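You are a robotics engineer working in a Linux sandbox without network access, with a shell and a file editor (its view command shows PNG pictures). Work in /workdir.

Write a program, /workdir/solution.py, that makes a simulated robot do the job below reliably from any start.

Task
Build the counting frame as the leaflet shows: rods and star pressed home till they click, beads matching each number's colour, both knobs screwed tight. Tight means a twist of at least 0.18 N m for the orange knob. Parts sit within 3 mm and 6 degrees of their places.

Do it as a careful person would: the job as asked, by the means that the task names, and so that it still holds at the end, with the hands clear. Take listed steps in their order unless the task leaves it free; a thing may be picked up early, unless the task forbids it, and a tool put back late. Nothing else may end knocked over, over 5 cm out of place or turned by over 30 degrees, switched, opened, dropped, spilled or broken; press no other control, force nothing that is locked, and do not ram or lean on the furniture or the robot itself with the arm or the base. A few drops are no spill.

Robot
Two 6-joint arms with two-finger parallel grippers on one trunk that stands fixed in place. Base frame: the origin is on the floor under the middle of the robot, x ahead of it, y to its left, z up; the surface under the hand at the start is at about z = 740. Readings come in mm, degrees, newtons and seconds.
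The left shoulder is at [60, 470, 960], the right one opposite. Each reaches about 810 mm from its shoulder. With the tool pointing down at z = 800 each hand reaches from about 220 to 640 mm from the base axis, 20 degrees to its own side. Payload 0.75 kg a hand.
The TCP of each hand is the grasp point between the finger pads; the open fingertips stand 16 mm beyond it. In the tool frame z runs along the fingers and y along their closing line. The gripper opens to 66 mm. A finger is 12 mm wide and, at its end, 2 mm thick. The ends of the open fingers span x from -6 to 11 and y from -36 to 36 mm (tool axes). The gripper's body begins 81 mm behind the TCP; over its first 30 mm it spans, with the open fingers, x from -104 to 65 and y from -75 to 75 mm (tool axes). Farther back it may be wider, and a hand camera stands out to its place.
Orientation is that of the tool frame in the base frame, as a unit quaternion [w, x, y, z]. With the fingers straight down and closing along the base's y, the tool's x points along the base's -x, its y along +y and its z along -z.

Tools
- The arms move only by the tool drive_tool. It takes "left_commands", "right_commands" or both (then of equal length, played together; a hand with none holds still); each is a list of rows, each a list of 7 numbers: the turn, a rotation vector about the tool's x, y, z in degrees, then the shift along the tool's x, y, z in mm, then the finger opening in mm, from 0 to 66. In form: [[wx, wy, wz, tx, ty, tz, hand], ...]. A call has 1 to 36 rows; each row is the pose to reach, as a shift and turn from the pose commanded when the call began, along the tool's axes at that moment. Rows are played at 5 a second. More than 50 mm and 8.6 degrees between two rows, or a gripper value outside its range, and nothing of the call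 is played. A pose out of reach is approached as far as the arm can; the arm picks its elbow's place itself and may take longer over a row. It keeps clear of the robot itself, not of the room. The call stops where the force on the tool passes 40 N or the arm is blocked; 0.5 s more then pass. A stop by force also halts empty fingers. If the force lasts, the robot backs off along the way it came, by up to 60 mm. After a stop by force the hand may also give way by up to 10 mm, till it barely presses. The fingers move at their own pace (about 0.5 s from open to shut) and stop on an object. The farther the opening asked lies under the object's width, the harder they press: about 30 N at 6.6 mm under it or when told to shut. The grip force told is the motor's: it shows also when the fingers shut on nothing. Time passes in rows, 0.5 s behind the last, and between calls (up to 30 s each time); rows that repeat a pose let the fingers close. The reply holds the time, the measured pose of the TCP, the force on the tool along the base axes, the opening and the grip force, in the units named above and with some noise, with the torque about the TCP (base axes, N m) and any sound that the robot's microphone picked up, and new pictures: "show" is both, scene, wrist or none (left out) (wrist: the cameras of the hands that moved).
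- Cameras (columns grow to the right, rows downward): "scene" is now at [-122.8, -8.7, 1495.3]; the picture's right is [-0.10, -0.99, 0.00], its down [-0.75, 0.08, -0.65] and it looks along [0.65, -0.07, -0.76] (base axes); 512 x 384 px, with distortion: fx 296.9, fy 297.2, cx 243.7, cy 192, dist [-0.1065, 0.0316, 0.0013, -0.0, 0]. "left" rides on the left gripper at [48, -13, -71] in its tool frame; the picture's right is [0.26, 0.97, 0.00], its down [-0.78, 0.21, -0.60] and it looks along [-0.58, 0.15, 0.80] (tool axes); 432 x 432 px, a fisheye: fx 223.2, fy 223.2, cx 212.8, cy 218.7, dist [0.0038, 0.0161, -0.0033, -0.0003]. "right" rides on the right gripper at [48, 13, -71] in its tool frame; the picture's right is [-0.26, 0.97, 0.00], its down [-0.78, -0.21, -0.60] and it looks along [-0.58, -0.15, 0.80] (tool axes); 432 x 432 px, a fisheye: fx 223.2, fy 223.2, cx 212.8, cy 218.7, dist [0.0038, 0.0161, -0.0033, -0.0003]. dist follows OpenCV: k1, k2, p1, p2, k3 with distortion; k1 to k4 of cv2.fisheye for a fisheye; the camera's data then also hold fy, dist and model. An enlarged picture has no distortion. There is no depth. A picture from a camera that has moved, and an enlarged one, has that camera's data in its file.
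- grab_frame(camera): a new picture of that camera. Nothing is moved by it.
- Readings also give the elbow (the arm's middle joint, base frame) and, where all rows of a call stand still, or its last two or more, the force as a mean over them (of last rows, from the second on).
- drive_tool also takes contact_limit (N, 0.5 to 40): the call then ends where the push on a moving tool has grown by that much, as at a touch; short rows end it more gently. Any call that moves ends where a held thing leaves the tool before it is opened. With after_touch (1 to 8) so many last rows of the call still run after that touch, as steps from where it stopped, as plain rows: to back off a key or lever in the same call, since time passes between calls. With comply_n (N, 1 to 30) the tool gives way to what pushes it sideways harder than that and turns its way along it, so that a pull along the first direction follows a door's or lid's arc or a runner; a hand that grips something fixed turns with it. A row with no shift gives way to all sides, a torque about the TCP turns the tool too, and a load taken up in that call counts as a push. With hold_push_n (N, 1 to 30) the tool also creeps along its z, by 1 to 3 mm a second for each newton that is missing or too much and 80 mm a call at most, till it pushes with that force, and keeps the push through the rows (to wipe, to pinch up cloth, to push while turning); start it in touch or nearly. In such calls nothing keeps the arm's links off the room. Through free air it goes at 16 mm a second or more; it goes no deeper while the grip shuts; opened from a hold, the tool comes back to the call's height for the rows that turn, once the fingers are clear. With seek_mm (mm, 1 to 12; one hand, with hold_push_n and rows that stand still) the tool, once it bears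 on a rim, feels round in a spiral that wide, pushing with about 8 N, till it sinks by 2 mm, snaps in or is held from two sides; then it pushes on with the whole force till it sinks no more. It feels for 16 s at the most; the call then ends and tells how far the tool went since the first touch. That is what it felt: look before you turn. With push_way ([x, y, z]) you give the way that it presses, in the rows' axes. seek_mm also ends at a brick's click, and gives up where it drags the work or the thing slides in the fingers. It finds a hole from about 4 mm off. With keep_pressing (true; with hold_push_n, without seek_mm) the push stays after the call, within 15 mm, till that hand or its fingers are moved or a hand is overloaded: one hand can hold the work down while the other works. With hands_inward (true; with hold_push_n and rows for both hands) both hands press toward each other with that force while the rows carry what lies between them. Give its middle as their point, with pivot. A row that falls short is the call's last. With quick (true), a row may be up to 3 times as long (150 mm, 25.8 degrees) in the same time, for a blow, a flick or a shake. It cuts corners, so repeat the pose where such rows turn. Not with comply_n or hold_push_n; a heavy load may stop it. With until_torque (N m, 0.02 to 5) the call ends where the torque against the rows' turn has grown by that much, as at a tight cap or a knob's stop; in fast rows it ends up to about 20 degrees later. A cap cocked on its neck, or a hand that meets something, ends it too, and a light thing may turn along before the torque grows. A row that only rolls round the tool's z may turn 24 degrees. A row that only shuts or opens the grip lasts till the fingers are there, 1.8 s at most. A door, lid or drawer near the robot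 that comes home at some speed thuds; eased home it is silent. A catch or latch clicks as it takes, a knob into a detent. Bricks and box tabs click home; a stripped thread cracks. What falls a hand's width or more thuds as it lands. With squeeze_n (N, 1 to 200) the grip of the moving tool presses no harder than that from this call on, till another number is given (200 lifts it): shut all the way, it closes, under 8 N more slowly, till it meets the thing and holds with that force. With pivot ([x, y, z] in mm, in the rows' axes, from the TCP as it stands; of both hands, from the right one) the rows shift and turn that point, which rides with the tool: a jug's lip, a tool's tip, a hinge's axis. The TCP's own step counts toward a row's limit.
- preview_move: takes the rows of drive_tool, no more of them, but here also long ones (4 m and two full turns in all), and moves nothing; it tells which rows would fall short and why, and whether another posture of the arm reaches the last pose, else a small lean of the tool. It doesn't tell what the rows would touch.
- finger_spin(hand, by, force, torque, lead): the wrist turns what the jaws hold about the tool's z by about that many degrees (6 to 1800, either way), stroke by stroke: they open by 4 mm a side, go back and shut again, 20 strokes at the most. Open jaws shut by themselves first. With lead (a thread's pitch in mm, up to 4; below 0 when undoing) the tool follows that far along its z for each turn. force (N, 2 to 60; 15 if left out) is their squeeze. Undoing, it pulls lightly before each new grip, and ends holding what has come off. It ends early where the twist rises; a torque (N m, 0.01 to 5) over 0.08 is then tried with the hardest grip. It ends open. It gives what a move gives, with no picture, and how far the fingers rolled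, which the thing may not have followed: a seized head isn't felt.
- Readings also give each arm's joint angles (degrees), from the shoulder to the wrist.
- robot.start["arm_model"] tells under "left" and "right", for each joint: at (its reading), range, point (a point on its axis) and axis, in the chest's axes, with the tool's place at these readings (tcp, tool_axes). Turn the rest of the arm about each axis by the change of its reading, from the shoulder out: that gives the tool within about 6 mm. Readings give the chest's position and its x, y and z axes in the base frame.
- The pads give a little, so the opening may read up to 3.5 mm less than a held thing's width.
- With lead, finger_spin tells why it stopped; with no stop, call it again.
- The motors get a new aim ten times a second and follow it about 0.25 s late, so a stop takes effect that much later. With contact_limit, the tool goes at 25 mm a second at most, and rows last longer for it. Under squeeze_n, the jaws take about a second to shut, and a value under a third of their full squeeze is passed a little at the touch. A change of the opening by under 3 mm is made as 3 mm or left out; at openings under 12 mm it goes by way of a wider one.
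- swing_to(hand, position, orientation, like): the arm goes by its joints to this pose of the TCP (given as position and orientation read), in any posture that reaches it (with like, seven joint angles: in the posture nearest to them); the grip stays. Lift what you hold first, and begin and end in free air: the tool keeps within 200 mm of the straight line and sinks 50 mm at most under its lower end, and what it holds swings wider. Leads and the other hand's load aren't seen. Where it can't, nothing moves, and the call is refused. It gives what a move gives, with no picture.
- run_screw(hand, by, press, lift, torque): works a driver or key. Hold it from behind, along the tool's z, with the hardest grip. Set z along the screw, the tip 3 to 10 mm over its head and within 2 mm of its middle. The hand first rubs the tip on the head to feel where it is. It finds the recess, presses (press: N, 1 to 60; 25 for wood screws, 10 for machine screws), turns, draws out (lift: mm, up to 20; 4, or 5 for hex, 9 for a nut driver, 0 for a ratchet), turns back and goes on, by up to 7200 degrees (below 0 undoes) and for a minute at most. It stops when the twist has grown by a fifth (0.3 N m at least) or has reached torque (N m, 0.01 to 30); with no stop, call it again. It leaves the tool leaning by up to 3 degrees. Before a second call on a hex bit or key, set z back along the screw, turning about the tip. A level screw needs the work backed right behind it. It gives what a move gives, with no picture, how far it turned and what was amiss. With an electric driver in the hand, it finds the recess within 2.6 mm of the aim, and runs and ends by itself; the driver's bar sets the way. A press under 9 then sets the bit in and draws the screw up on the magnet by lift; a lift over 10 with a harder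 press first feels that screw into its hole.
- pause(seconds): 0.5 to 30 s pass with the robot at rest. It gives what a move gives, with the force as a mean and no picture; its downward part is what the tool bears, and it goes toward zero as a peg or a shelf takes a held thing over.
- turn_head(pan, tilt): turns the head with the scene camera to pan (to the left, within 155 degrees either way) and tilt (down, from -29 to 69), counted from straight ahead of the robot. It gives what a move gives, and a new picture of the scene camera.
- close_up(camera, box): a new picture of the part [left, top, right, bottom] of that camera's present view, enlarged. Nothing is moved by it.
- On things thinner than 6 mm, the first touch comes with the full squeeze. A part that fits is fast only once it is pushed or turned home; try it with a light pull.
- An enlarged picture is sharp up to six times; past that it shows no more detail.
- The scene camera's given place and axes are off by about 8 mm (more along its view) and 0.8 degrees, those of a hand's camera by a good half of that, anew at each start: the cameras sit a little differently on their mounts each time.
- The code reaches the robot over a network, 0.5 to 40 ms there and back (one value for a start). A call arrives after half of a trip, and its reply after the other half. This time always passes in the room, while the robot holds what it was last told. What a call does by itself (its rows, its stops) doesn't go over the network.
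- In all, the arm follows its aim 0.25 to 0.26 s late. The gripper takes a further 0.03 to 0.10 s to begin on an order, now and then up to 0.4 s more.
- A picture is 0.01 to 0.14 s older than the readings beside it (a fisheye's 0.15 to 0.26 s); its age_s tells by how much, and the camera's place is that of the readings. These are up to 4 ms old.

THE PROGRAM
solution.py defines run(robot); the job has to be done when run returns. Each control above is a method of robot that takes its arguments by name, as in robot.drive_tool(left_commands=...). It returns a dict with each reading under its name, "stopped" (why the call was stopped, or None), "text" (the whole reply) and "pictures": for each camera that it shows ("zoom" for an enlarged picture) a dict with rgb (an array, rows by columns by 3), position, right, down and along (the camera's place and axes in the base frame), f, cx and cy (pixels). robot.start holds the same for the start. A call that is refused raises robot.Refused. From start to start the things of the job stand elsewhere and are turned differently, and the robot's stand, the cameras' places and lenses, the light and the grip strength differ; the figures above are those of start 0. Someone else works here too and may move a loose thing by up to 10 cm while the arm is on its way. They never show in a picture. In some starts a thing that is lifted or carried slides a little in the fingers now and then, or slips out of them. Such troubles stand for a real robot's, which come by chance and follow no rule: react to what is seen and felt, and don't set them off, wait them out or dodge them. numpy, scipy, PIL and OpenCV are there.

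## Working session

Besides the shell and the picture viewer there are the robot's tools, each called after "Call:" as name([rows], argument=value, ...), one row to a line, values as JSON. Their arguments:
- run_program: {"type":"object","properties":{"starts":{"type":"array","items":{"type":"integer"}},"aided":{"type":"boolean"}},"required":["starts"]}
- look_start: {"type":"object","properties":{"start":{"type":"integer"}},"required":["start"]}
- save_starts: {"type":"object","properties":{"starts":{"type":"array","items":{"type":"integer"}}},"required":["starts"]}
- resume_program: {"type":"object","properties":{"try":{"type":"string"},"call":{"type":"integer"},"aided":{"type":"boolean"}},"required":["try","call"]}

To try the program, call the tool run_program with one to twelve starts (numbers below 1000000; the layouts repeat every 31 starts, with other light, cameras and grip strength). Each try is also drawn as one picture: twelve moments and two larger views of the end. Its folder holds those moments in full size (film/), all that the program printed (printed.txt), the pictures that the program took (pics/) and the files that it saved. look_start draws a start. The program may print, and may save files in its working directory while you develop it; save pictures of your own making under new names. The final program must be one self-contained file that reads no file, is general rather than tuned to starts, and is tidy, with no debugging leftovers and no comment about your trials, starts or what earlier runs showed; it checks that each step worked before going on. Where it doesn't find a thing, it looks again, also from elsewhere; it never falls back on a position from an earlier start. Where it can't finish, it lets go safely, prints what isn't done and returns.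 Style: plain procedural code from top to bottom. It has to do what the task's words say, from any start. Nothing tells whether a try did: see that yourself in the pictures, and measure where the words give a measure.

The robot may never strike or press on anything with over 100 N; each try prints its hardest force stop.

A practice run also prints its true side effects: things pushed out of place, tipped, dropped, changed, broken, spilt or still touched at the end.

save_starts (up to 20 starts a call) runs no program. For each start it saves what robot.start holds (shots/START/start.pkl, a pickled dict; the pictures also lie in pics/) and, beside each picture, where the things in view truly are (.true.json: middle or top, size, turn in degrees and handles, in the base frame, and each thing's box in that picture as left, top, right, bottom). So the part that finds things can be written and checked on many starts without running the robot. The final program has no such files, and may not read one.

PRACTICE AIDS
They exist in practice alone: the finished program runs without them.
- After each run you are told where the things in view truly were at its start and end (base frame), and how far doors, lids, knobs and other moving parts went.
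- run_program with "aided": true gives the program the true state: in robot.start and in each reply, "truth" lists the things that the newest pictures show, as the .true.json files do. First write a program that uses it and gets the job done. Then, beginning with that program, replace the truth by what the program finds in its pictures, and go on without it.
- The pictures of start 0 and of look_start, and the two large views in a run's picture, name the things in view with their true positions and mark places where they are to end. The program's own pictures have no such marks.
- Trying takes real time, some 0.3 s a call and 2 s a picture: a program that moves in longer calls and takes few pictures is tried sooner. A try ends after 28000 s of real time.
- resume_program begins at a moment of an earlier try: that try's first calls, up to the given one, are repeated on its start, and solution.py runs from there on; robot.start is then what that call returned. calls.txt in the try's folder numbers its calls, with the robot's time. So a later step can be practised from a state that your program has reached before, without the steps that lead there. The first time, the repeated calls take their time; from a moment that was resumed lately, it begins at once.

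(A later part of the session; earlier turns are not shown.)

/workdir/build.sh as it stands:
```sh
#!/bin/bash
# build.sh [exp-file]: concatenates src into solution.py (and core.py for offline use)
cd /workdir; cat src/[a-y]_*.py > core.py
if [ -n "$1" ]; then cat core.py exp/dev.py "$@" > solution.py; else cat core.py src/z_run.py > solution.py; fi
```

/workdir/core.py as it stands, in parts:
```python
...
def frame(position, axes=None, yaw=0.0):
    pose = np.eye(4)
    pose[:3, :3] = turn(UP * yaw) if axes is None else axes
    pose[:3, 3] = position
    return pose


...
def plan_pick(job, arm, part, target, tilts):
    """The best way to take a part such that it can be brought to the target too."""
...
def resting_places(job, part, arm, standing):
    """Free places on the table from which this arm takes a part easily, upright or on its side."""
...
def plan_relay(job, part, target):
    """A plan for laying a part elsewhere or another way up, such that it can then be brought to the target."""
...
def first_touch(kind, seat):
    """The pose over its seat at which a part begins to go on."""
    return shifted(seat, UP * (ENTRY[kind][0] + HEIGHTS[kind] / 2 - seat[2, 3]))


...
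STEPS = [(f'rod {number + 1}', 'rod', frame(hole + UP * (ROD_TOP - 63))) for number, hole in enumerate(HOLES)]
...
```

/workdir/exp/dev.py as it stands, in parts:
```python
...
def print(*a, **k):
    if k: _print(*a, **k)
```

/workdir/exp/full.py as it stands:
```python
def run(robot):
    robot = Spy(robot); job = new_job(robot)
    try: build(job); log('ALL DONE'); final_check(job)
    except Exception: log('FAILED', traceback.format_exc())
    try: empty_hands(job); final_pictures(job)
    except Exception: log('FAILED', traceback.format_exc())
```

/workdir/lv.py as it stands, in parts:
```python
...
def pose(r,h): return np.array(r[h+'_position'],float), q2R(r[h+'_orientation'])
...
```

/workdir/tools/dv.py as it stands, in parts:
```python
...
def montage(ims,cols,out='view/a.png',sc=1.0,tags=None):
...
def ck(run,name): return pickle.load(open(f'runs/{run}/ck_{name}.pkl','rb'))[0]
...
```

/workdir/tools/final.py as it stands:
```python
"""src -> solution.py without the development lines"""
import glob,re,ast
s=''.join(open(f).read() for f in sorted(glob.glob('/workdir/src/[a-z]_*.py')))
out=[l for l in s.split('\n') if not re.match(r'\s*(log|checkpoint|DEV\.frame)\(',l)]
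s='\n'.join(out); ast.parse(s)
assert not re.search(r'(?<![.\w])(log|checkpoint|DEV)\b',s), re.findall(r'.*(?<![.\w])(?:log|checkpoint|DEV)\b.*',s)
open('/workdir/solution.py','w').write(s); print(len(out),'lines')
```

Call:
run_program(starts=[43,44,45,46,47,48,49,50,52,53,55,61])

```text
start 43: the program ran to its end; ended at 1332 s after 813 calls; force stops 0; side effects: none; picture: runs/052_start43/film.png
truly, at the start (base frame, mm): counting frame base middle [508.0, -14.0, 813.0], turned -162.0 degrees; purple bead middle [600.0, 202.0, 754.0], turned -109.0 degrees; blue bead middle [461.0, 293.0, 754.0], turned -90.0 degrees; blue bead middle [659.0, 260.0, 754.0], turned -90.0 degrees; red bead middle [527.0, 260.0, 754.0], turned -90.0 degrees; red bead middle [659.0, 194.0, 754.0], turned -90.0 degrees; red bead middle [527.0, 326.0, 754.0], turned -90.0 degrees; green bead middle [461.0, 227.0, 754.0], turned -90.0 degrees; green bead middle [659.0, 326.0, 754.0], turned -90.0 degrees; green bead middle [527.0, 194.0, 754.0], turned -90.0 degrees; green bead middle [593.0, 293.0, 754.0], turned -90.0 degrees; top rail middle [560.0, -330.0, 763.0], turned 0.0 degrees; bead rod middle [485.0, -478.0, 812.0], turned -90.0 degrees; bead rod middle [535.0, -478.0, 812.0], turned -90.0 degrees; bead rod middle [585.0, -478.0, 812.0], turned -90.0 degrees; bead rod middle [635.0, -478.0, 812.0], turned -90.0 degrees
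truly, at the end (base frame, mm): counting frame base middle [281.0, -12.0, 813.0], turned -99.0 degrees; purple bead middle [310.0, 59.0, 779.0], turned 149.0 degrees; blue bead middle [303.0, 10.0, 779.0], turned -130.0 degrees; blue bead middle [302.0, 10.0, 797.0], turned -148.0 degrees; red bead middle [294.0, -39.0, 779.0], turned -145.0 degrees; red bead middle [294.0, -39.0, 815.0], turned -135.0 degrees; red bead middle [295.0, -39.0, 797.0], turned -101.0 degrees; green bead middle [287.0, -88.0, 815.0], turned -174.0 degrees; green bead middle [287.0, -88.0, 833.0], turned -158.0 degrees; green bead middle [287.0, -88.0, 797.0], turned -129.0 degrees; green bead middle [287.0, -88.0, 779.0], turned -141.0 degrees; top rail middle [299.0, -15.0, 878.0], turned 81.0 degrees; bead rod middle [302.0, 10.0, 815.0], turned -38.0 degrees; bead rod middle [287.0, -89.0, 815.0], turned -10.0 degrees; bead rod middle [295.0, -39.0, 815.0], turned -35.0 degrees; bead rod middle [310.0, 60.0, 815.0], turned -27.0 degrees
At the red: the red is not where it was.
The counting frame is built.

start 44: the program ran to its end; ended at 426 s after 272 calls; force stops 0; side effects: count base is still touched; picture: runs/052_start44/film.png
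truly, at the start (base frame, mm): counting frame base middle [545.0, -2.0, 813.0], turned -171.0 degrees; purple bead middle [616.0, 252.0, 754.0], turned -119.0 degrees; blue bead middle [487.0, 312.0, 754.0], turned -82.0 degrees; blue bead middle [688.0, 307.0, 754.0], turned -82.0 degrees; red bead middle [557.0, 288.0, 754.0], turned -82.0 degrees; red bead middle [697.0, 241.0, 754.0], turned -82.0 degrees; red bead middle [548.0, 354.0, 754.0], turned -82.0 degrees; green bead middle [496.0, 246.0, 754.0], turned -82.0 degrees; green bead middle [679.0, 372.0, 754.0], turned -82.0 degrees; green bead middle [566.0, 223.0, 754.0], turned -82.0 degrees; green bead middle [638.0, 337.0, 754.0], turned -167.0 degrees; top rail middle [589.0, -213.0, 761.0], turned -21.0 degrees; bead rod middle [530.0, -441.0, 812.0], turned -89.0 degrees; bead rod middle [580.0, -440.0, 812.0], turned -89.0 degrees; bead rod middle [630.0, -439.0, 812.0], turned -89.0 degrees; bead rod middle [680.0, -438.0, 812.0], turned -89.0 degrees
truly, at the end (base frame, mm): counting frame base middle [234.0, -173.0, 876.0], turned 113.0 degrees; purple bead middle [616.0, 252.0, 754.0], turned -119.0 degrees; blue bead middle [487.0, 312.0, 754.0], turned -82.0 degrees; blue bead middle [688.0, 307.0, 754.0], turned -82.0 degrees; red bead middle [557.0, 288.0, 754.0], turned -82.0 degrees; red bead middle [697.0, 241.0, 754.0], turned -82.0 degrees; red bead middle [548.0, 354.0, 754.0], turned -82.0 degrees; green bead middle [496.0, 246.0, 754.0], turned -82.0 degrees; green bead middle [679.0, 372.0, 754.0], turned -82.0 degrees; green bead middle [566.0, 223.0, 754.0], turned -82.0 degrees; green bead middle [638.0, 337.0, 754.0], turned -167.0 degrees; top rail middle [589.0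, -213.0, 761.0], turned -21.0 degrees; bead rod middle [214.0, -160.0, 895.0], turned -159.0 degrees; bead rod middle [232.0, -203.0, 879.0], turned -159.0 degrees; bead rod middle [251.0, -247.0, 863.0], turned -157.0 degrees; bead rod middle [195.0, -117.0, 912.0], turned -141.0 degrees
At the rod: stopped in row 17 (right hand): the held thing left the tool; the commanded pose is now the measured one.
Stopped: the base is not to be seen.
Not done: rod 4, purple bead 1, blue bead 1, blue bead 2, red bead 1, red bead 2, red bead 3, green bead 1, green bead 2, green bead 3, green bead 4, the top rail, knob 1, knob 2, the star.

start 45: the program ran to its end; ended at 1144 s after 725 calls; force stops 0; side effects: none; picture: runs/052_start45/film.png
truly, at the start (base frame, mm): counting frame base middle [536.0, 103.0, 813.0], turned -126.0 degrees; purple bead middle [591.0, 398.0, 754.0], turned 10.0 degrees; blue bead middle [461.0, 443.0, 754.0], turned -90.0 degrees; blue bead middle [659.0, 410.0, 754.0], turned -90.0 degrees; red bead middle [507.0, 407.0, 754.0], turned -15.0 degrees; red bead middle [659.0, 344.0, 754.0], turned -90.0 degrees; red bead middle [527.0, 476.0, 754.0], turned -90.0 degrees; green bead middle [461.0, 377.0, 754.0], turned -90.0 degrees; green bead middle [659.0, 476.0, 754.0], turned -90.0 degrees; green bead middle [527.0, 344.0, 754.0], turned -90.0 degrees; green bead middle [583.0, 462.0, 754.0], turned 76.0 degrees; top rail middle [503.0, -116.0, 764.0], turned -117.0 degrees; bead rod middle [480.0, -328.0, 812.0], turned -90.0 degrees; bead rod middle [530.0, -328.0, 812.0], turned -90.0 degrees; bead rod middle [580.0, -328.0, 812.0], turned -90.0 degrees; bead rod middle [629.0, -328.0, 812.0], turned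 -90.0 degrees
truly, at the end (base frame, mm): counting frame base middle [285.0, 3.0, 813.0], turned -95.0 degrees; purple bead middle [310.0, 75.0, 779.0], turned -56.0 degrees; blue bead middle [306.0, 25.0, 779.0], turned -156.0 degrees; blue bead middle [305.0, 25.0, 797.0], turned -156.0 degrees; red bead middle [300.0, -24.0, 779.0], turned -84.0 degrees; red bead middle [300.0, -24.0, 815.0], turned -139.0 degrees; red bead middle [300.0, -24.0, 797.0], turned 143.0 degrees; green bead middle [296.0, -74.0, 815.0], turned -141.0 degrees; green bead middle [296.0, -73.0, 833.0], turned -169.0 degrees; green bead middle [296.0, -73.0, 797.0], turned -140.0 degrees; green bead middle [296.0, -74.0, 779.0], turned 11.0 degrees; top rail middle [303.0, 0.0, 878.0], turned -95.0 degrees; bead rod middle [301.0, -24.0, 815.0], turned -49.0 degrees; bead rod middle [305.0, 26.0, 815.0], turned -50.0 degrees; bead rod middle [310.0, 76.0, 815.0], turned -48.0 degrees; bead rod middle [296.0, -74.0, 815.0], turned -47.0 degrees
At the green: the green is not where it was.
The counting frame is built.

start 46: the program ran to its end; ended at 1190 s after 750 calls; force stops 0; side effects: none; picture: runs/052_start46/film.png
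truly, at the start (base frame, mm): counting frame base middle [502.0, 24.0, 813.0], turned 18.0 degrees; purple bead middle [583.0, 329.0, 754.0], turned -92.0 degrees; blue bead middle [453.0, 399.0, 754.0], turned -92.0 degrees; blue bead middle [650.0, 361.0, 754.0], turned -92.0 degrees; red bead middle [518.0, 364.0, 754.0], turned -92.0 degrees; red bead middle [648.0, 295.0, 754.0], turned -92.0 degrees; red bead middle [520.0, 430.0, 754.0], turned -92.0 degrees; green bead middle [451.0, 333.0, 754.0], turned -92.0 degrees; green bead middle [652.0, 427.0, 754.0], turned -92.0 degrees; green bead middle [517.0, 298.0, 754.0], turned -92.0 degrees; green bead middle [585.0, 395.0, 754.0], turned -92.0 degrees; top rail middle [494.0, -151.0, 750.0], turned 178.0 degrees; bead rod middle [482.0, -396.0, 812.0], turned -90.0 degrees; bead rod middle [532.0, -396.0, 812.0], turned -90.0 degrees; bead rod middle [582.0, -396.0, 812.0], turned -90.0 degrees; bead rod middle [632.0, -396.0, 812.0], turned -90.0 degrees
truly, at the end (base frame, mm): counting frame base middle [283.0, -7.0, 813.0], turned 94.0 degrees; purple bead middle [270.0, -84.0, 779.0], turned -147.0 degrees; blue bead middle [267.0, -33.0, 779.0], turned -163.0 degrees; blue bead middle [266.0, -34.0, 797.0], turned -147.0 degrees; red bead middle [263.0, 17.0, 779.0], turned -152.0 degrees; red bead middle [263.0, 17.0, 815.0], turned -144.0 degrees; red bead middle [262.0, 17.0, 797.0], turned 151.0 degrees; green bead middle [259.0, 66.0, 797.0], turned -125.0 degrees; green bead middle [259.0, 67.0, 833.0], turned -161.0 degrees; green bead middle [259.0, 66.0, 779.0], turned -128.0 degrees; green bead middle [259.0, 66.0, 815.0], turned -155.0 degrees; top rail middle [265.0, -8.0,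 878.0], turned -86.0 degrees; bead rod middle [270.0, -83.0, 815.0], turned -40.0 degrees; bead rod middle [263.0, 17.0, 815.0], turned -40.0 degrees; bead rod middle [267.0, -33.0, 815.0], turned -26.0 degrees; orange knob middle [256.0, 113.0, 892.0], turned 69.0 degrees
The counting frame is built.

start 47: the program ran to its end; ended at 1243 s after 777 calls; force stops 0; side effects: none; picture: runs/052_start47/film.png
truly, at the start (base frame, mm): counting frame base middle [527.0, -33.0, 813.0], turned 50.0 degrees; purple bead middle [574.0, 273.0, 754.0], turned -89.0 degrees; blue bead middle [441.0, 337.0, 754.0], turned -89.0 degrees; blue bead middle [639.0, 308.0, 754.0], turned -89.0 degrees; red bead middle [507.0, 305.0, 754.0], turned -89.0 degrees; red bead middle [641.0, 242.0, 754.0], turned -89.0 degrees; red bead middle [506.0, 371.0, 754.0], turned -89.0 degrees; green bead middle [442.0, 271.0, 754.0], turned -89.0 degrees; green bead middle [638.0, 374.0, 754.0], turned -89.0 degrees; green bead middle [509.0, 239.0, 754.0], turned -89.0 degrees; green bead middle [576.0, 362.0, 754.0], turned 78.0 degrees; top rail middle [533.0, -212.0, 757.0], turned -179.0 degrees; bead rod middle [485.0, -428.0, 812.0], turned -90.0 degrees; bead rod middle [535.0, -428.0, 812.0], turned -90.0 degrees; bead rod middle [585.0, -428.0, 812.0], turned -90.0 degrees; bead rod middle [635.0, -428.0, 812.0], turned -90.0 degrees
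truly, at the end (base frame, mm): counting frame base middle [271.0, -13.0, 813.0], turned 84.0 degrees; purple bead middle [246.0, -86.0, 779.0], turned -139.0 degrees; blue bead middle [251.0, -36.0, 779.0], turned -139.0 degrees; blue bead middle [251.0, -37.0, 797.0], turned -139.0 degrees; red bead middle [256.0, 12.0, 779.0], turned -139.0 degrees; red bead middle [255.0, 13.0, 815.0], turned -139.0 degrees; green bead middle [261.0, 62.0, 779.0], turned -128.0 degrees; green bead middle [261.0, 63.0, 833.0], turned -158.0 degrees; green bead middle [261.0, 63.0, 815.0], turned -120.0 degrees; green bead middle [261.0, 64.0, 797.0], turned 30.0 degrees; top rail middle [253.0, -11.0, 878.0], turned -95.0 degrees; bead rod middle [251.0, -37.0, 815.0], turned -22.0 degrees; bead rod middle [246.0, -86.0, 815.0], turned -25.0 degrees; orange knob middle [241.0, -133.0, 892.0], turned -131.0 degrees; orange knob middle [265.0, 110.0, 892.0], turned -33.0 degrees; star topper middle [253.0, -9.0, 887.0], turned 13.0 degrees
The counting frame is built.

start 48: the program ran to its end; ended at 1172 s after 740 calls; force stops 0; side effects: none; picture: runs/052_start48/film.png
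truly, at the start (base frame, mm): counting frame base middle [503.0, 41.0, 813.0], turned -84.0 degrees; purple bead middle [583.0, 322.0, 754.0], turned -93.0 degrees; blue bead middle [454.0, 395.0, 754.0], turned -93.0 degrees; blue bead middle [650.0, 352.0, 754.0], turned -93.0 degrees; red bead middle [519.0, 358.0, 754.0], turned -93.0 degrees; red bead middle [647.0, 286.0, 754.0], turned -93.0 degrees; red bead middle [522.0, 424.0, 754.0], turned -93.0 degrees; green bead middle [451.0, 329.0, 754.0], turned -93.0 degrees; green bead middle [654.0, 418.0, 754.0], turned -93.0 degrees; green bead middle [515.0, 293.0, 754.0], turned -93.0 degrees; green bead middle [586.0, 388.0, 754.0], turned -93.0 degrees; top rail middle [511.0, -451.0, 761.0], turned -13.0 degrees; bead rod middle [485.0, -378.0, 812.0], turned -90.0 degrees; bead rod middle [535.0, -378.0, 812.0], turned -90.0 degrees; bead rod middle [585.0, -378.0, 812.0], turned -90.0 degrees; bead rod middle [635.0, -378.0, 812.0], turned -90.0 degrees
truly, at the end (base frame, mm): counting frame base middle [266.0, -11.0, 813.0], turned -97.0 degrees; purple bead middle [295.0, 61.0, 779.0], turned -144.0 degrees; blue bead middle [288.0, 12.0, 779.0], turned -145.0 degrees; blue bead middle [288.0, 12.0, 797.0], turned -145.0 degrees; red bead middle [281.0, -37.0, 797.0], turned -147.0 degrees; red bead middle [281.0, -38.0, 815.0], turned -147.0 degrees; red bead middle [281.0, -38.0, 779.0], turned -161.0 degrees; green bead middle [275.0, -87.0, 833.0], turned -148.0 degrees; green bead middle [275.0, -87.0, 779.0], turned -160.0 degrees; green bead middle [274.0, -87.0, 815.0], turned -112.0 degrees; green bead middle [274.0, -87.0, 797.0], turned -137.0 degrees; top rail middle [284.0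, -14.0, 878.0], turned 83.0 degrees; bead rod middle [294.0, 62.0, 815.0], turned -36.0 degrees; bead rod middle [287.0, 12.0, 815.0], turned -51.0 degrees; bead rod middle [281.0, -38.0, 815.0], turned -37.0 degrees; orange knob middle [300.0, 108.0, 892.0], turned 72.0 degrees
At the red: the red is not where it was.
The counting frame is built.

start 49: the program ran to its end; ended at 1275 s after 792 calls; force stops 0; side effects: none; picture: runs/052_start49/film.png
truly, at the start (base frame, mm): counting frame base middle [513.0, 54.0, 813.0], turned -132.0 degrees; purple bead middle [567.0, 354.0, 754.0], turned -92.0 degrees; blue bead middle [437.0, 424.0, 754.0], turned -92.0 degrees; blue bead middle [634.0, 385.0, 754.0], turned -92.0 degrees; red bead middle [502.0, 389.0, 754.0], turned -92.0 degrees; red bead middle [632.0, 319.0, 754.0], turned -92.0 degrees; red bead middle [504.0, 455.0, 754.0], turned -92.0 degrees; green bead middle [435.0, 358.0, 754.0], turned -92.0 degrees; green bead middle [636.0, 451.0, 754.0], turned -92.0 degrees; green bead middle [500.0, 323.0, 754.0], turned -92.0 degrees; green bead middle [578.0, 402.0, 754.0], turned -4.0 degrees; top rail middle [535.0, -205.0, 765.0], turned -1.0 degrees; bead rod middle [476.0, -378.0, 812.0], turned -92.0 degrees; bead rod middle [526.0, -380.0, 812.0], turned -91.0 degrees; bead rod middle [576.0, -381.0, 812.0], turned -91.0 degrees; bead rod middle [626.0, -382.0, 812.0], turned -91.0 degrees
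truly, at the end (base frame, mm): counting frame base middle [270.0, 3.0, 813.0], turned -95.0 degrees; purple bead middle [294.0, 76.0, 779.0], turned -97.0 degrees; blue bead middle [290.0, 26.0, 779.0], turned -156.0 degrees; blue bead middle [290.0, 26.0, 797.0], turned -156.0 degrees; red bead middle [286.0, -24.0, 779.0], turned -143.0 degrees; red bead middle [286.0, -23.0, 815.0], turned -142.0 degrees; red bead middle [286.0, -23.0, 797.0], turned 161.0 degrees; green bead middle [282.0, -74.0, 833.0], turned -169.0 degrees; green bead middle [282.0, -74.0, 815.0], turned -156.0 degrees; green bead middle [282.0, -74.0, 779.0], turned -137.0 degrees; green bead middle [282.0, -73.0, 797.0], turned -61.0 degrees; top rail middle [288.0, 1.0, 878.0], turned 85.0 degrees; bead rod middle [290.0, 26.0, 815.0], turned -48.0 degrees; bead rod middle [286.0, -23.0, 815.0], turned -47.0 degrees; bead rod middle [295.0, 76.0, 815.0], turned -40.0 degrees; bead rod middle [282.0, -73.0, 815.0], turned -43.0 degrees
At the purple: the purple is not where it was.
The counting frame is built.

start 50: the program ran to its end; ended at 1190 s after 735 calls; force stops 0; side effects: none; picture: runs/052_start50/film.png
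truly, at the start (base frame, mm): counting frame base middle [495.0, 36.0, 813.0], turned -66.0 degrees; purple bead middle [560.0, 315.0, 754.0], turned 26.0 degrees; blue bead middle [436.0, 375.0, 754.0], turned -84.0 degrees; blue bead middle [636.0, 364.0, 754.0], turned -84.0 degrees; red bead middle [505.0, 349.0, 754.0], turned -84.0 degrees; red bead middle [644.0, 298.0, 754.0], turned -84.0 degrees; red bead middle [498.0, 415.0, 754.0], turned -84.0 degrees; green bead middle [443.0, 309.0, 754.0], turned -84.0 degrees; green bead middle [629.0, 430.0, 754.0], turned -84.0 degrees; green bead middle [513.0, 284.0, 754.0], turned -84.0 degrees; green bead middle [567.0, 389.0, 754.0], turned -84.0 degrees; top rail middle [555.0, -236.0, 763.0], turned -2.0 degrees; bead rod middle [475.0, -382.0, 812.0], turned -92.0 degrees; bead rod middle [525.0, -383.0, 812.0], turned -92.0 degrees; bead rod middle [575.0, -385.0, 812.0], turned -92.0 degrees; bead rod middle [625.0, -387.0, 812.0], turned -92.0 degrees
truly, at the end (base frame, mm): counting frame base middle [284.0, 7.0, 813.0], turned -91.0 degrees; purple bead middle [304.0, 81.0, 779.0], turned -21.0 degrees; blue bead middle [303.0, 32.0, 779.0], turned -123.0 degrees; blue bead middle [302.0, 32.0, 797.0], turned -135.0 degrees; red bead middle [302.0, -17.0, 779.0], turned -130.0 degrees; red bead middle [301.0, -17.0, 815.0], turned -130.0 degrees; red bead middle [302.0, -17.0, 797.0], turned -101.0 degrees; green bead middle [301.0, -68.0, 815.0], turned -115.0 degrees; green bead middle [302.0, -67.0, 833.0], turned -171.0 degrees; green bead middle [301.0, -67.0, 797.0], turned -144.0 degrees; green bead middle [301.0, -67.0, 779.0], turned -146.0 degrees; top rail middle [302.0, 6.0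, 878.0], turned 89.0 degrees; bead rod middle [303.0, 82.0, 815.0], turned -31.0 degrees; bead rod middle [303.0, 32.0, 815.0], turned -32.0 degrees; bead rod middle [302.0, -18.0, 815.0], turned -47.0 degrees; orange knob middle [304.0, 129.0, 892.0], turned 65.0 degrees
The counting frame is built.

start 52: the program ran to its end; ended at 1163 s after 731 calls; force stops 0; side effects: none; picture: runs/052_start52/film.png
truly, at the start (base frame, mm): counting frame base middle [574.0, -37.0, 813.0], turned -80.0 degrees; purple bead middle [573.0, 289.0, 754.0], turned -79.0 degrees; blue bead middle [431.0, 328.0, 754.0], turned -79.0 degrees; blue bead middle [631.0, 334.0, 754.0], turned -79.0 degrees; red bead middle [502.0, 309.0, 754.0], turned -79.0 degrees; red bead middle [644.0, 270.0, 754.0], turned -79.0 degrees; red bead middle [489.0, 373.0, 754.0], turned -79.0 degrees; green bead middle [444.0, 263.0, 754.0], turned -79.0 degrees; green bead middle [619.0, 399.0, 754.0], turned -79.0 degrees; green bead middle [515.0, 244.0, 754.0], turned -79.0 degrees; green bead middle [560.0, 354.0, 754.0], turned -79.0 degrees; top rail middle [365.0, -129.0, 750.0], turned -112.0 degrees; bead rod middle [480.0, -437.0, 812.0], turned -88.0 degrees; bead rod middle [530.0, -435.0, 812.0], turned -88.0 degrees; bead rod middle [580.0, -434.0, 812.0], turned -88.0 degrees; bead rod middle [630.0, -433.0, 812.0], turned -88.0 degrees
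truly, at the end (base frame, mm): counting frame base middle [276.0, 5.0, 813.0], turned -88.0 degrees; purple bead middle [291.0, 80.0, 779.0], turned -120.0 degrees; blue bead middle [294.0, 31.0, 779.0], turned -122.0 degrees; blue bead middle [293.0, 30.0, 797.0], turned -129.0 degrees; red bead middle [295.0, -20.0, 779.0], turned -134.0 degrees; red bead middle [295.0, -19.0, 815.0], turned -121.0 degrees; red bead middle [295.0, -20.0, 797.0], turned -104.0 degrees; green bead middle [297.0, -69.0, 797.0], turned -123.0 degrees; green bead middle [297.0, -69.0, 833.0], turned -108.0 degrees; green bead middle [297.0, -69.0, 815.0], turned -124.0 degrees; green bead middle [296.0, -69.0, 779.0], turned -137.0 degrees; top rail middle [293.0, 5.0, 878.0], turned -88.0 degrees; bead rod middle [294.0, -19.0, 815.0], turned -5.0 degrees; bead rod middle [293.0, 31.0, 815.0], turned -17.0 degrees; bead rod middle [291.0, 81.0, 815.0], turned -18.0 degrees; orange knob middle [290.0, 128.0, 892.0], turned 136.0 degrees
The counting frame is built.

start 53: the program ran to its end; ended at 1285 s after 797 calls; force stops 0; side effects: none; picture: runs/052_start53/film.png
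truly, at the start (base frame, mm): counting frame base middle [561.0, 22.0, 813.0], turned -85.0 degrees; purple bead middle [578.0, 263.0, 754.0], turned -134.0 degrees; blue bead middle [461.0, 343.0, 754.0], turned -90.0 degrees; blue bead middle [659.0, 310.0, 754.0], turned -90.0 degrees; red bead middle [516.0, 303.0, 754.0], turned 158.0 degrees; red bead middle [659.0, 244.0, 754.0], turned -90.0 degrees; red bead middle [527.0, 376.0, 754.0], turned -90.0 degrees; green bead middle [461.0, 277.0, 754.0], turned -90.0 degrees; green bead middle [659.0, 376.0, 754.0], turned -90.0 degrees; green bead middle [527.0, 244.0, 754.0], turned -90.0 degrees; green bead middle [593.0, 343.0, 754.0], turned -90.0 degrees; top rail middle [440.0, -46.0, 750.0], turned -84.0 degrees; bead rod middle [478.0, -441.0, 812.0], turned -89.0 degrees; bead rod middle [528.0, -440.0, 812.0], turned -89.0 degrees; bead rod middle [578.0, -440.0, 812.0], turned -89.0 degrees; bead rod middle [628.0, -439.0, 812.0], turned -89.0 degrees
truly, at the end (base frame, mm): counting frame base middle [278.0, -1.0, 813.0], turned -90.0 degrees; purple bead middle [296.0, 73.0, 779.0], turned 178.0 degrees; blue bead middle [296.0, 24.0, 779.0], turned -131.0 degrees; blue bead middle [296.0, 23.0, 797.0], turned -136.0 degrees; red bead middle [295.0, -26.0, 779.0], turned 113.0 degrees; red bead middle [295.0, -26.0, 815.0], turned -121.0 degrees; red bead middle [296.0, -26.0, 797.0], turned -74.0 degrees; green bead middle [296.0, -75.0, 815.0], turned -117.0 degrees; green bead middle [296.0, -76.0, 833.0], turned -161.0 degrees; green bead middle [296.0, -75.0, 797.0], turned -139.0 degrees; green bead middle [296.0, -76.0, 779.0], turned -136.0 degrees; top rail middle [296.0, -2.0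, 878.0], turned -90.0 degrees; bead rod middle [296.0, -76.0, 815.0], turned -28.0 degrees; bead rod middle [296.0, -26.0, 815.0], turned -17.0 degrees; bead rod middle [296.0, 24.0, 815.0], turned -25.0 degrees; bead rod middle [296.0, 74.0, 815.0], turned -28.0 degrees
At the knob: the knob is not where it was.
The counting frame is built.

start 55: the program ran to its end; ended at 1293 s after 792 calls; force stops 0; side effects: none; picture: runs/052_start55/film.png
truly, at the start (base frame, mm): counting frame base middle [500.0, 66.0, 813.0], turned -66.0 degrees; purple bead middle [608.0, 320.0, 754.0], turned -163.0 degrees; blue bead middle [461.0, 393.0, 754.0], turned -90.0 degrees; blue bead middle [659.0, 360.0, 754.0], turned -90.0 degrees; red bead middle [509.0, 365.0, 754.0], turned 44.0 degrees; red bead middle [659.0, 294.0, 754.0], turned -90.0 degrees; red bead middle [527.0, 426.0, 754.0], turned -90.0 degrees; green bead middle [461.0, 327.0, 754.0], turned -90.0 degrees; green bead middle [659.0, 426.0, 754.0], turned -90.0 degrees; green bead middle [527.0, 294.0, 754.0], turned -90.0 degrees; green bead middle [593.0, 393.0, 754.0], turned -90.0 degrees; top rail middle [553.0, -228.0, 764.0], turned -173.0 degrees; bead rod middle [479.0, -392.0, 812.0], turned -90.0 degrees; bead rod middle [529.0, -392.0, 812.0], turned -90.0 degrees; bead rod middle [579.0, -392.0, 812.0], turned -90.0 degrees; bead rod middle [629.0, -393.0, 812.0], turned -90.0 degrees
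truly, at the end (base frame, mm): counting frame base middle [288.0, -8.0, 813.0], turned -91.0 degrees; purple bead middle [308.0, 66.0, 779.0], turned 155.0 degrees; blue bead middle [307.0, 17.0, 779.0], turned -137.0 degrees; blue bead middle [307.0, 16.0, 797.0], turned -137.0 degrees; red bead middle [306.0, -33.0, 779.0], turned -35.0 degrees; red bead middle [306.0, -34.0, 815.0], turned -134.0 degrees; red bead middle [306.0, -34.0, 797.0], turned -89.0 degrees; green bead middle [305.0, -85.0, 815.0], turned -104.0 degrees; green bead middle [305.0, -83.0, 833.0], turned -178.0 degrees; green bead middle [305.0, -85.0, 797.0], turned -125.0 degrees; green bead middle [304.0, -83.0, 779.0], turned -140.0 degrees; top rail middle [306.0, -9.0, 878.0], turned -91.0 degrees; bead rod middle [307.0, 16.0, 815.0], turned -45.0 degrees; bead rod middle [306.0, -34.0, 815.0], turned -44.0 degrees; bead rod middle [308.0, 66.0, 815.0], turned -39.0 degrees; orange knob middle [308.0, 113.0, 892.0], turned -15.0 degrees
At the red: the red is not where it was.
The counting frame is built.

start 61: the program ran to its end; ended at 1444 s after 1055 calls; force stops 0; side effects: none; picture: runs/052_start61/film.png
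truly, at the start (base frame, mm): counting frame base middle [588.0, -101.0, 813.0], turned -87.0 degrees; purple bead middle [560.0, 203.0, 754.0], turned -93.0 degrees; blue bead middle [431.0, 275.0, 754.0], turned -93.0 degrees; blue bead middle [627.0, 233.0, 754.0], turned -93.0 degrees; red bead middle [507.0, 241.0, 754.0], turned 106.0 degrees; red bead middle [624.0, 167.0, 754.0], turned -93.0 degrees; red bead middle [498.0, 305.0, 754.0], turned -93.0 degrees; green bead middle [428.0, 209.0, 754.0], turned -93.0 degrees; green bead middle [630.0, 299.0, 754.0], turned -93.0 degrees; green bead middle [492.0, 173.0, 754.0], turned -93.0 degrees; green bead middle [571.0, 250.0, 754.0], turned -94.0 degrees; top rail middle [403.0, -210.0, 750.0], turned 63.0 degrees; bead rod middle [485.0, -478.0, 812.0], turned -90.0 degrees; bead rod middle [535.0, -478.0, 812.0], turned -90.0 degrees; bead rod middle [585.0, -478.0, 812.0], turned -90.0 degrees; bead rod middle [635.0, -478.0, 812.0], turned -90.0 degrees
truly, at the end (base frame, mm): counting frame base middle [291.0, -8.0, 813.0], turned -90.0 degrees; purple bead middle [309.0, 68.0, 779.0], turned -79.0 degrees; blue bead middle [309.0, 18.0, 779.0], turned -124.0 degrees; blue bead middle [309.0, 17.0, 797.0], turned -127.0 degrees; red bead middle [309.0, -32.0, 779.0], turned 74.0 degrees; red bead middle [309.0, -32.0, 815.0], turned -123.0 degrees; red bead middle [309.0, -33.0, 797.0], turned -156.0 degrees; green bead middle [309.0, -83.0, 833.0], turned -153.0 degrees; green bead middle [309.0, -83.0, 779.0], turned -140.0 degrees; green bead middle [308.0, -82.0, 797.0], turned -140.0 degrees; green bead middle [309.0, -82.0, 815.0], turned -139.0 degrees; top rail middle [309.0, -9.0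, 878.0], turned 90.0 degrees; bead rod middle [309.0, -83.0, 815.0], turned -32.0 degrees; bead rod middle [309.0, 17.0, 815.0], turned -32.0 degrees; bead rod middle [309.0, -33.0, 815.0], turned -31.0 degrees; bead rod middle [309.0, 67.0, 815.0], turned -31.0 degrees
While making room: the rail is not where it was.
At the knob: no hand can take the knob as it lies.
At the knob: no hand can take the knob as it lies.
At the knob: no hand can take the knob as it lies.
At the knob: no hand can take the knob as it lies.
At the knob: no hand can take the knob as it lies.
At the knob: no hand can take the knob as it lies.
At the knob: no hand can take the knob as it lies.
At the knob: no hand can take the knob as it lies.
Stopped: the knob could not be put in place.
Not done: knob 1, knob 2, the star.
```

```bash
cd /workdir; cp solution.py runs/solution_052.py; sed -n '195,272p' runs/052_start44/calls.txt | awk '{printf "%s:%s:%s ", $1,$2,$4}'; echo; ls runs/052_start44/pics | grep png | tail -24 | tr '\n' ' '
```

```text
195:288.6:pause 196:288.6:close_up 197:291.2:drive_tool 198:292.3:drive_tool 199:294.2:drive_tool 200:301.6:drive_tool 201:302.6:pause 202:302.6:close_up 203:306.1:drive_tool 204:307.2:pause 205:307.2:close_up 206:309.8:drive_tool 207:311.9:drive_tool 208:314.2:drive_tool 209:316.3:drive_tool 210:318.6:drive_tool 211:320.1:drive_tool 212:321.8:drive_tool 213:323.5:drive_tool 214:324.4:drive_tool 215:325.5:drive_tool 216:327.5:drive_tool 217:332.3:drive_tool 218:333.3:pause 219:333.3:close_up 220:335.9:drive_tool 221:338.0:drive_tool 222:340.3:drive_tool 223:341.4:drive_tool 224:343.4:drive_tool 225:349.5:drive_tool 226:350.5:pause 227:350.5:close_up 228:354.9:drive_tool 229:355.9:pause 230:355.9:close_up 231:358.5:drive_tool 232:360.4:drive_tool 233:362.7:drive_tool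 234:365.0:drive_tool 235:366.5:drive_tool 236:368.6:drive_tool 237:372.4:drive_tool 238:373.4:drive_tool 239:374.5:drive_tool 240:376.4:drive_tool 241:377.1:swing_to 242:382.6:drive_tool 243:383.3:swing_to 244:383.3:close_up 245:383.3:close_up 246:383.4:close_up 247:383.4:close_up 248:383.4:close_up 249:387.6:drive_tool 250:388.6:pause 251:389.6:pause 252:389.6:close_up 253:391.2:drive_tool 254:392.2:pause 255:392.3:close_up 256:396.0:drive_tool 257:396.7:swing_to 258:400.7:drive_tool 259:401.7:pause 260:401.7:close_up 261:405.6:drive_tool 262:406.3:swing_to 263:410.2:drive_tool 264:411.2:pause 265:411.2:close_up 266:415.3:drive_tool 267:416.0:swing_to 268:420.1:drive_tool 269:421.1:pause 270:421.1:close_up 271:425.3:drive_tool 272:426.0:swing_to 
176_zoom.png 177_zoom.png 180_zoom.png 187_zoom.png 191_zoom.png 202_zoom.png 209_zoom.png 212_zoom.png 228_zoom.png 234_zoom.png 238_zoom.png 253_zoom.png 262_zoom.png 265_zoom.png 281_zoom.png 282_zoom.png 283_zoom.png 284_zoom.png 285_zoom.png 289_zoom.png 292_zoom.png 297_zoom.png 303_zoom.png 308_zoom.png 
```

View /workdir/runs/052_start44/film.png

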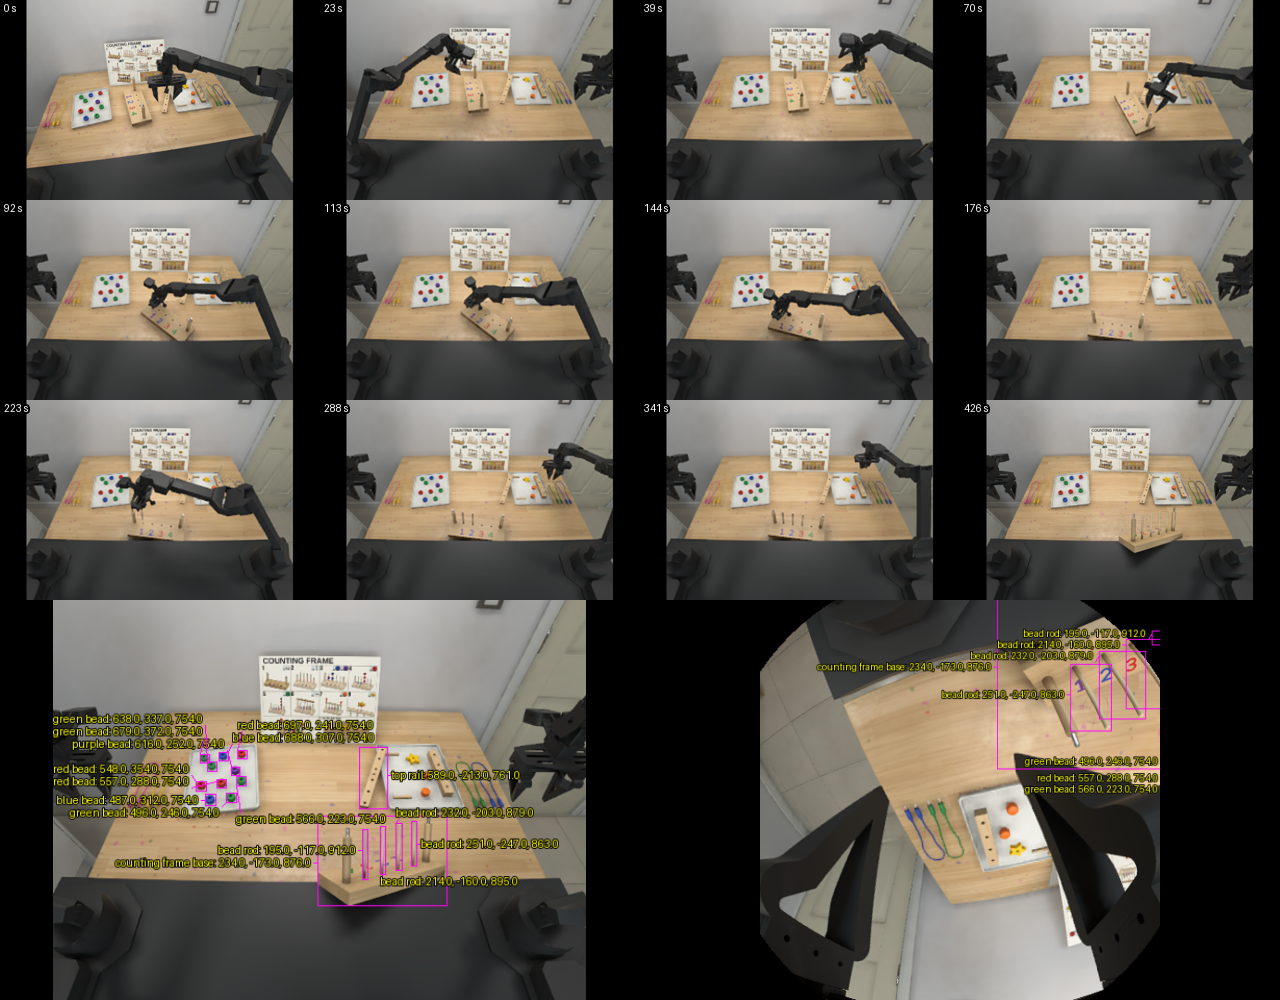

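View /workdir/runs/052_start61/film.png

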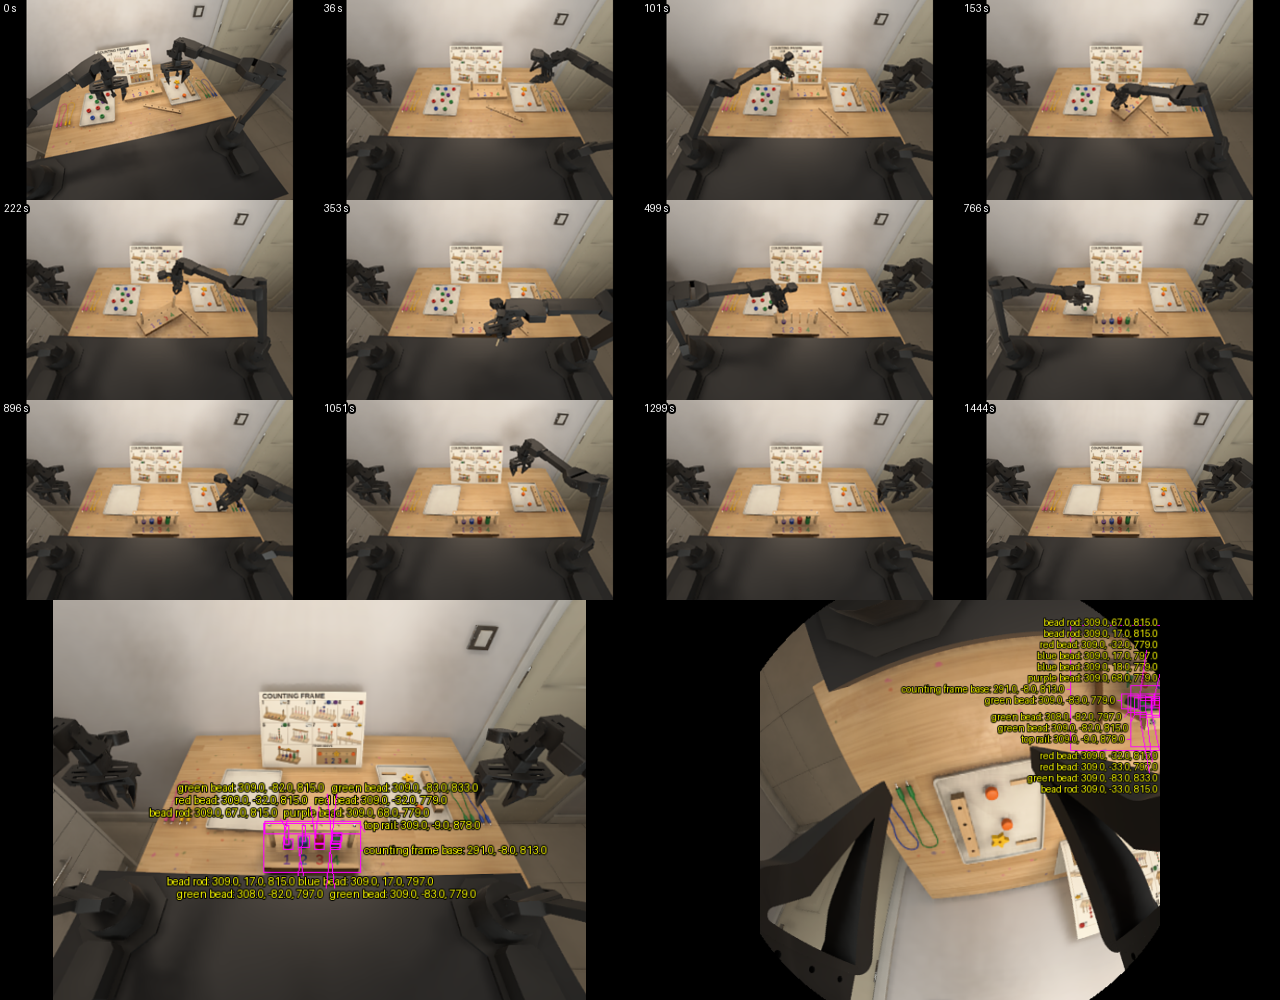

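```bash
cd /workdir; ./build.sh; cat > /tmp/a.py <<'EOF'
import sys; sys.path.insert(0,'/workdir/tools')
from dv import *
ns=[177,180,187,191,202,209,212,228,234,238,253,262,265]
ns=[209,212,234,238,262,265,281,284]
montage([cv2.imread(f'runs/052_start44/pics/{n}_zoom.png')[:,:,::-1] for n in ns],4,sc=.85,tags=ns)
import core; core.log=lambda *a:None
job=ck('051_start30','rod_1'); job.built=[Record(kind=k,pose=s) for _,k,s in STEPS[:15]]; job.empty_holes=[]
job.loose=[p for p in job.loose if p.kind in('knob','star')]
for x,y,yaw in ((286,-15,-81),(291,-8,-90),(294,-8,-90),(288,-8,-90)):
    job.base=frame([x,y,job.table+30],yaw=yaw); t=job.base@first_touch('knob',STEPS[15][2])
    k=min([p for p in job.loose if p.kind=='knob'],key=lambda p:p.pose[0,3])
    print(x,y,yaw,[tuple(p[:2,3].astype(int).tolist()) for p in resting_places(job,k,job.left,True)])
    plan,spot=plan_relay(job,k,t); print(plan.mark,None if spot is None else spot[:3,3], plan_pick(job,job.right,k,t,(0,)).mark)
EOF
python3 /tmp/a.py; cat exp/rodsonly.py; python3 tools/final.py
```

```text
286 -15 -81 [(250, 180), (280, 180), (280, 210), (310, 180), (310, 210), (310, 240), (340, 270), (400, 60), (460, 180), (460, 210), (460, 240), (460, 270), (490, 180), (490, 210), (490, 240), (490, 270)]
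1.711996942442251 [400.    60.   752.28] -48.851552391682496
291 -8 -90 [(280, 210), (310, 210), (310, 240), (340, 270), (400, 60), (460, 180), (460, 210), (460, 240), (460, 270), (490, 180), (490, 210), (490, 240), (490, 270)]
-25.44143149918084 [ 430.   -150.    754.28] -48.86543918270852
294 -8 -90 [(280, 210), (310, 210), (310, 240), (340, 270), (400, 60), (460, 180), (460, 210), (460, 240), (460, 270), (490, 180), (490, 210), (490, 240), (490, 270)]
-25.44143149918084 [ 430.   -150.    754.28] -48.863777519411656
288 -8 -90 [(280, 210), (310, 210), (310, 240), (340, 270), (400, 60), (460, 180), (460, 210), (460, 240), (460, 270), (490, 180), (490, 210), (490, 240), (490, 270)]
1.711996942442251 [400.    60.   752.28] -48.86710697378048
def assemble(job):
    for name, kind, seat in STEPS[len(job.built):4]:
        checkpoint(job, name.replace(' ', '_'))
        install(job, kind, seat)
        job.built.append(Record(kind=kind, pose=seat))
        job.empty_holes = job.empty_holes[1:]
def run(robot):
    robot = Spy(robot); job = new_job(robot)
    try: build(job); log('ALL DONE'); checkpoint(job, 'rods_done')
    except Exception: log('FAILED', traceback.format_exc())
    try: empty_hands(job); final_pictures(job)
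    except Exception: log('FAILED', traceback.format_exc())
2297 lines
```

View /workdir/view/a.png

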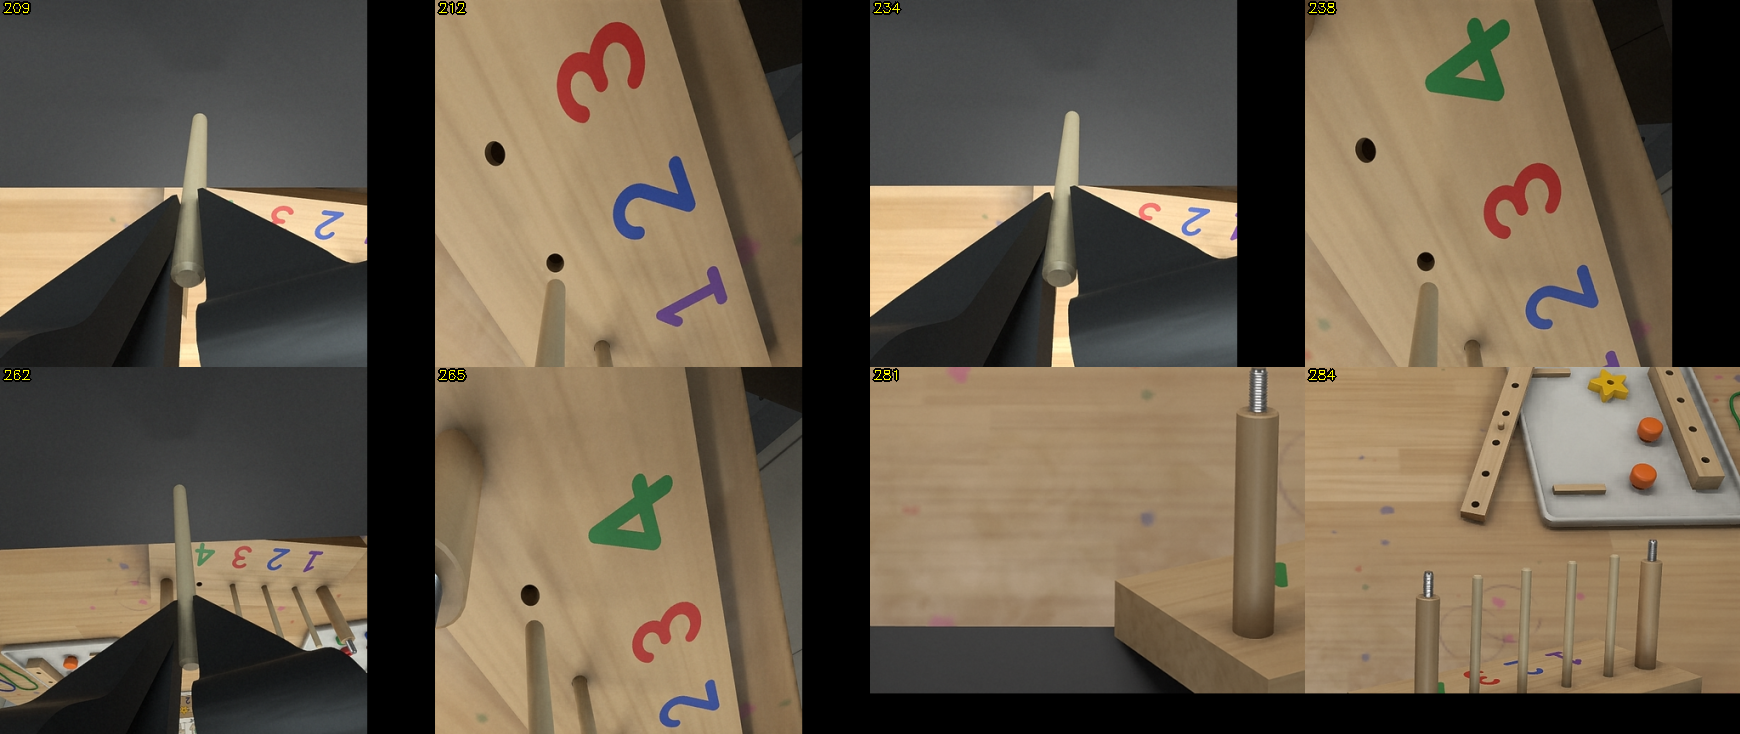

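```bash
cd /workdir; ./build.sh exp/full.py exp/rodsonly.py
```

```text
(no output)
```

Call:
run_program(starts=[44])

```text
start 44: the program ran to its end; ended at 368 s after 240 calls; force stops 0; side effects: none; picture: runs/053_start44/film.png
truly, at the start (base frame, mm): counting frame base middle [545.0, -2.0, 813.0], turned -171.0 degrees; purple bead middle [616.0, 252.0, 754.0], turned -119.0 degrees; blue bead middle [487.0, 312.0, 754.0], turned -82.0 degrees; blue bead middle [688.0, 307.0, 754.0], turned -82.0 degrees; red bead middle [557.0, 288.0, 754.0], turned -82.0 degrees; red bead middle [697.0, 241.0, 754.0], turned -82.0 degrees; red bead middle [548.0, 354.0, 754.0], turned -82.0 degrees; green bead middle [496.0, 246.0, 754.0], turned -82.0 degrees; green bead middle [679.0, 372.0, 754.0], turned -82.0 degrees; green bead middle [566.0, 223.0, 754.0], turned -82.0 degrees; green bead middle [638.0, 337.0, 754.0], turned -167.0 degrees; top rail middle [589.0, -213.0, 761.0], turned -21.0 degrees; bead rod middle [530.0, -441.0, 812.0], turned -89.0 degrees; bead rod middle [580.0, -440.0, 812.0], turned -89.0 degrees; bead rod middle [630.0, -439.0, 812.0], turned -89.0 degrees; bead rod middle [680.0, -438.0, 812.0], turned -89.0 degrees
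truly, at the end (base frame, mm): counting frame base middle [281.0, -11.0, 813.0], turned -97.0 degrees; purple bead middle [616.0, 252.0, 754.0], turned -119.0 degrees; blue bead middle [487.0, 312.0, 754.0], turned -82.0 degrees; blue bead middle [688.0, 307.0, 754.0], turned -82.0 degrees; red bead middle [557.0, 288.0, 754.0], turned -82.0 degrees; red bead middle [697.0, 241.0, 754.0], turned -82.0 degrees; red bead middle [548.0, 354.0, 754.0], turned -82.0 degrees; green bead middle [496.0, 246.0, 754.0], turned -82.0 degrees; green bead middle [679.0, 372.0, 754.0], turned -82.0 degrees; green bead middle [566.0, 223.0, 754.0], turned -82.0 degrees; green bead middle [638.0, 337.0, 754.0], turned -167.0 degrees; top rail middle [589.0, -213.0, 761.0], turned -21.0 degrees; bead rod middle [296.0, -38.0, 815.0], turned -5.0 degrees; bead rod middle [302.0, 12.0, 815.0], turned -19.0 degrees; bead rod middle [308.0, 62.0, 815.0], turned -12.0 degrees; bead rod middle [290.0, -87.0, 815.0], turned -17.0 degrees
```

```bash
cd /workdir; cat > solution.py <<'EOF'
import pickle
def run(robot):
    s = robot.start
    print(s['clock'], s['right_position'], s['right_orientation'], s['right_ft_force'], s['right_moment'], s['right_opening'], s['right_grasp_force'], s['right_joint angles'], s.get('stopped'))
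    print([l for l in s.get('text', '').split('\n') if 'heard' in l or 'stop' in l])
    r = robot.grab_frame(camera='right'); robot.grab_frame(camera='scene')
    pickle.dump({k: v for k, v in s.items()}, open('s.pkl', 'wb'))
EOF
```

```text
(no output)
```

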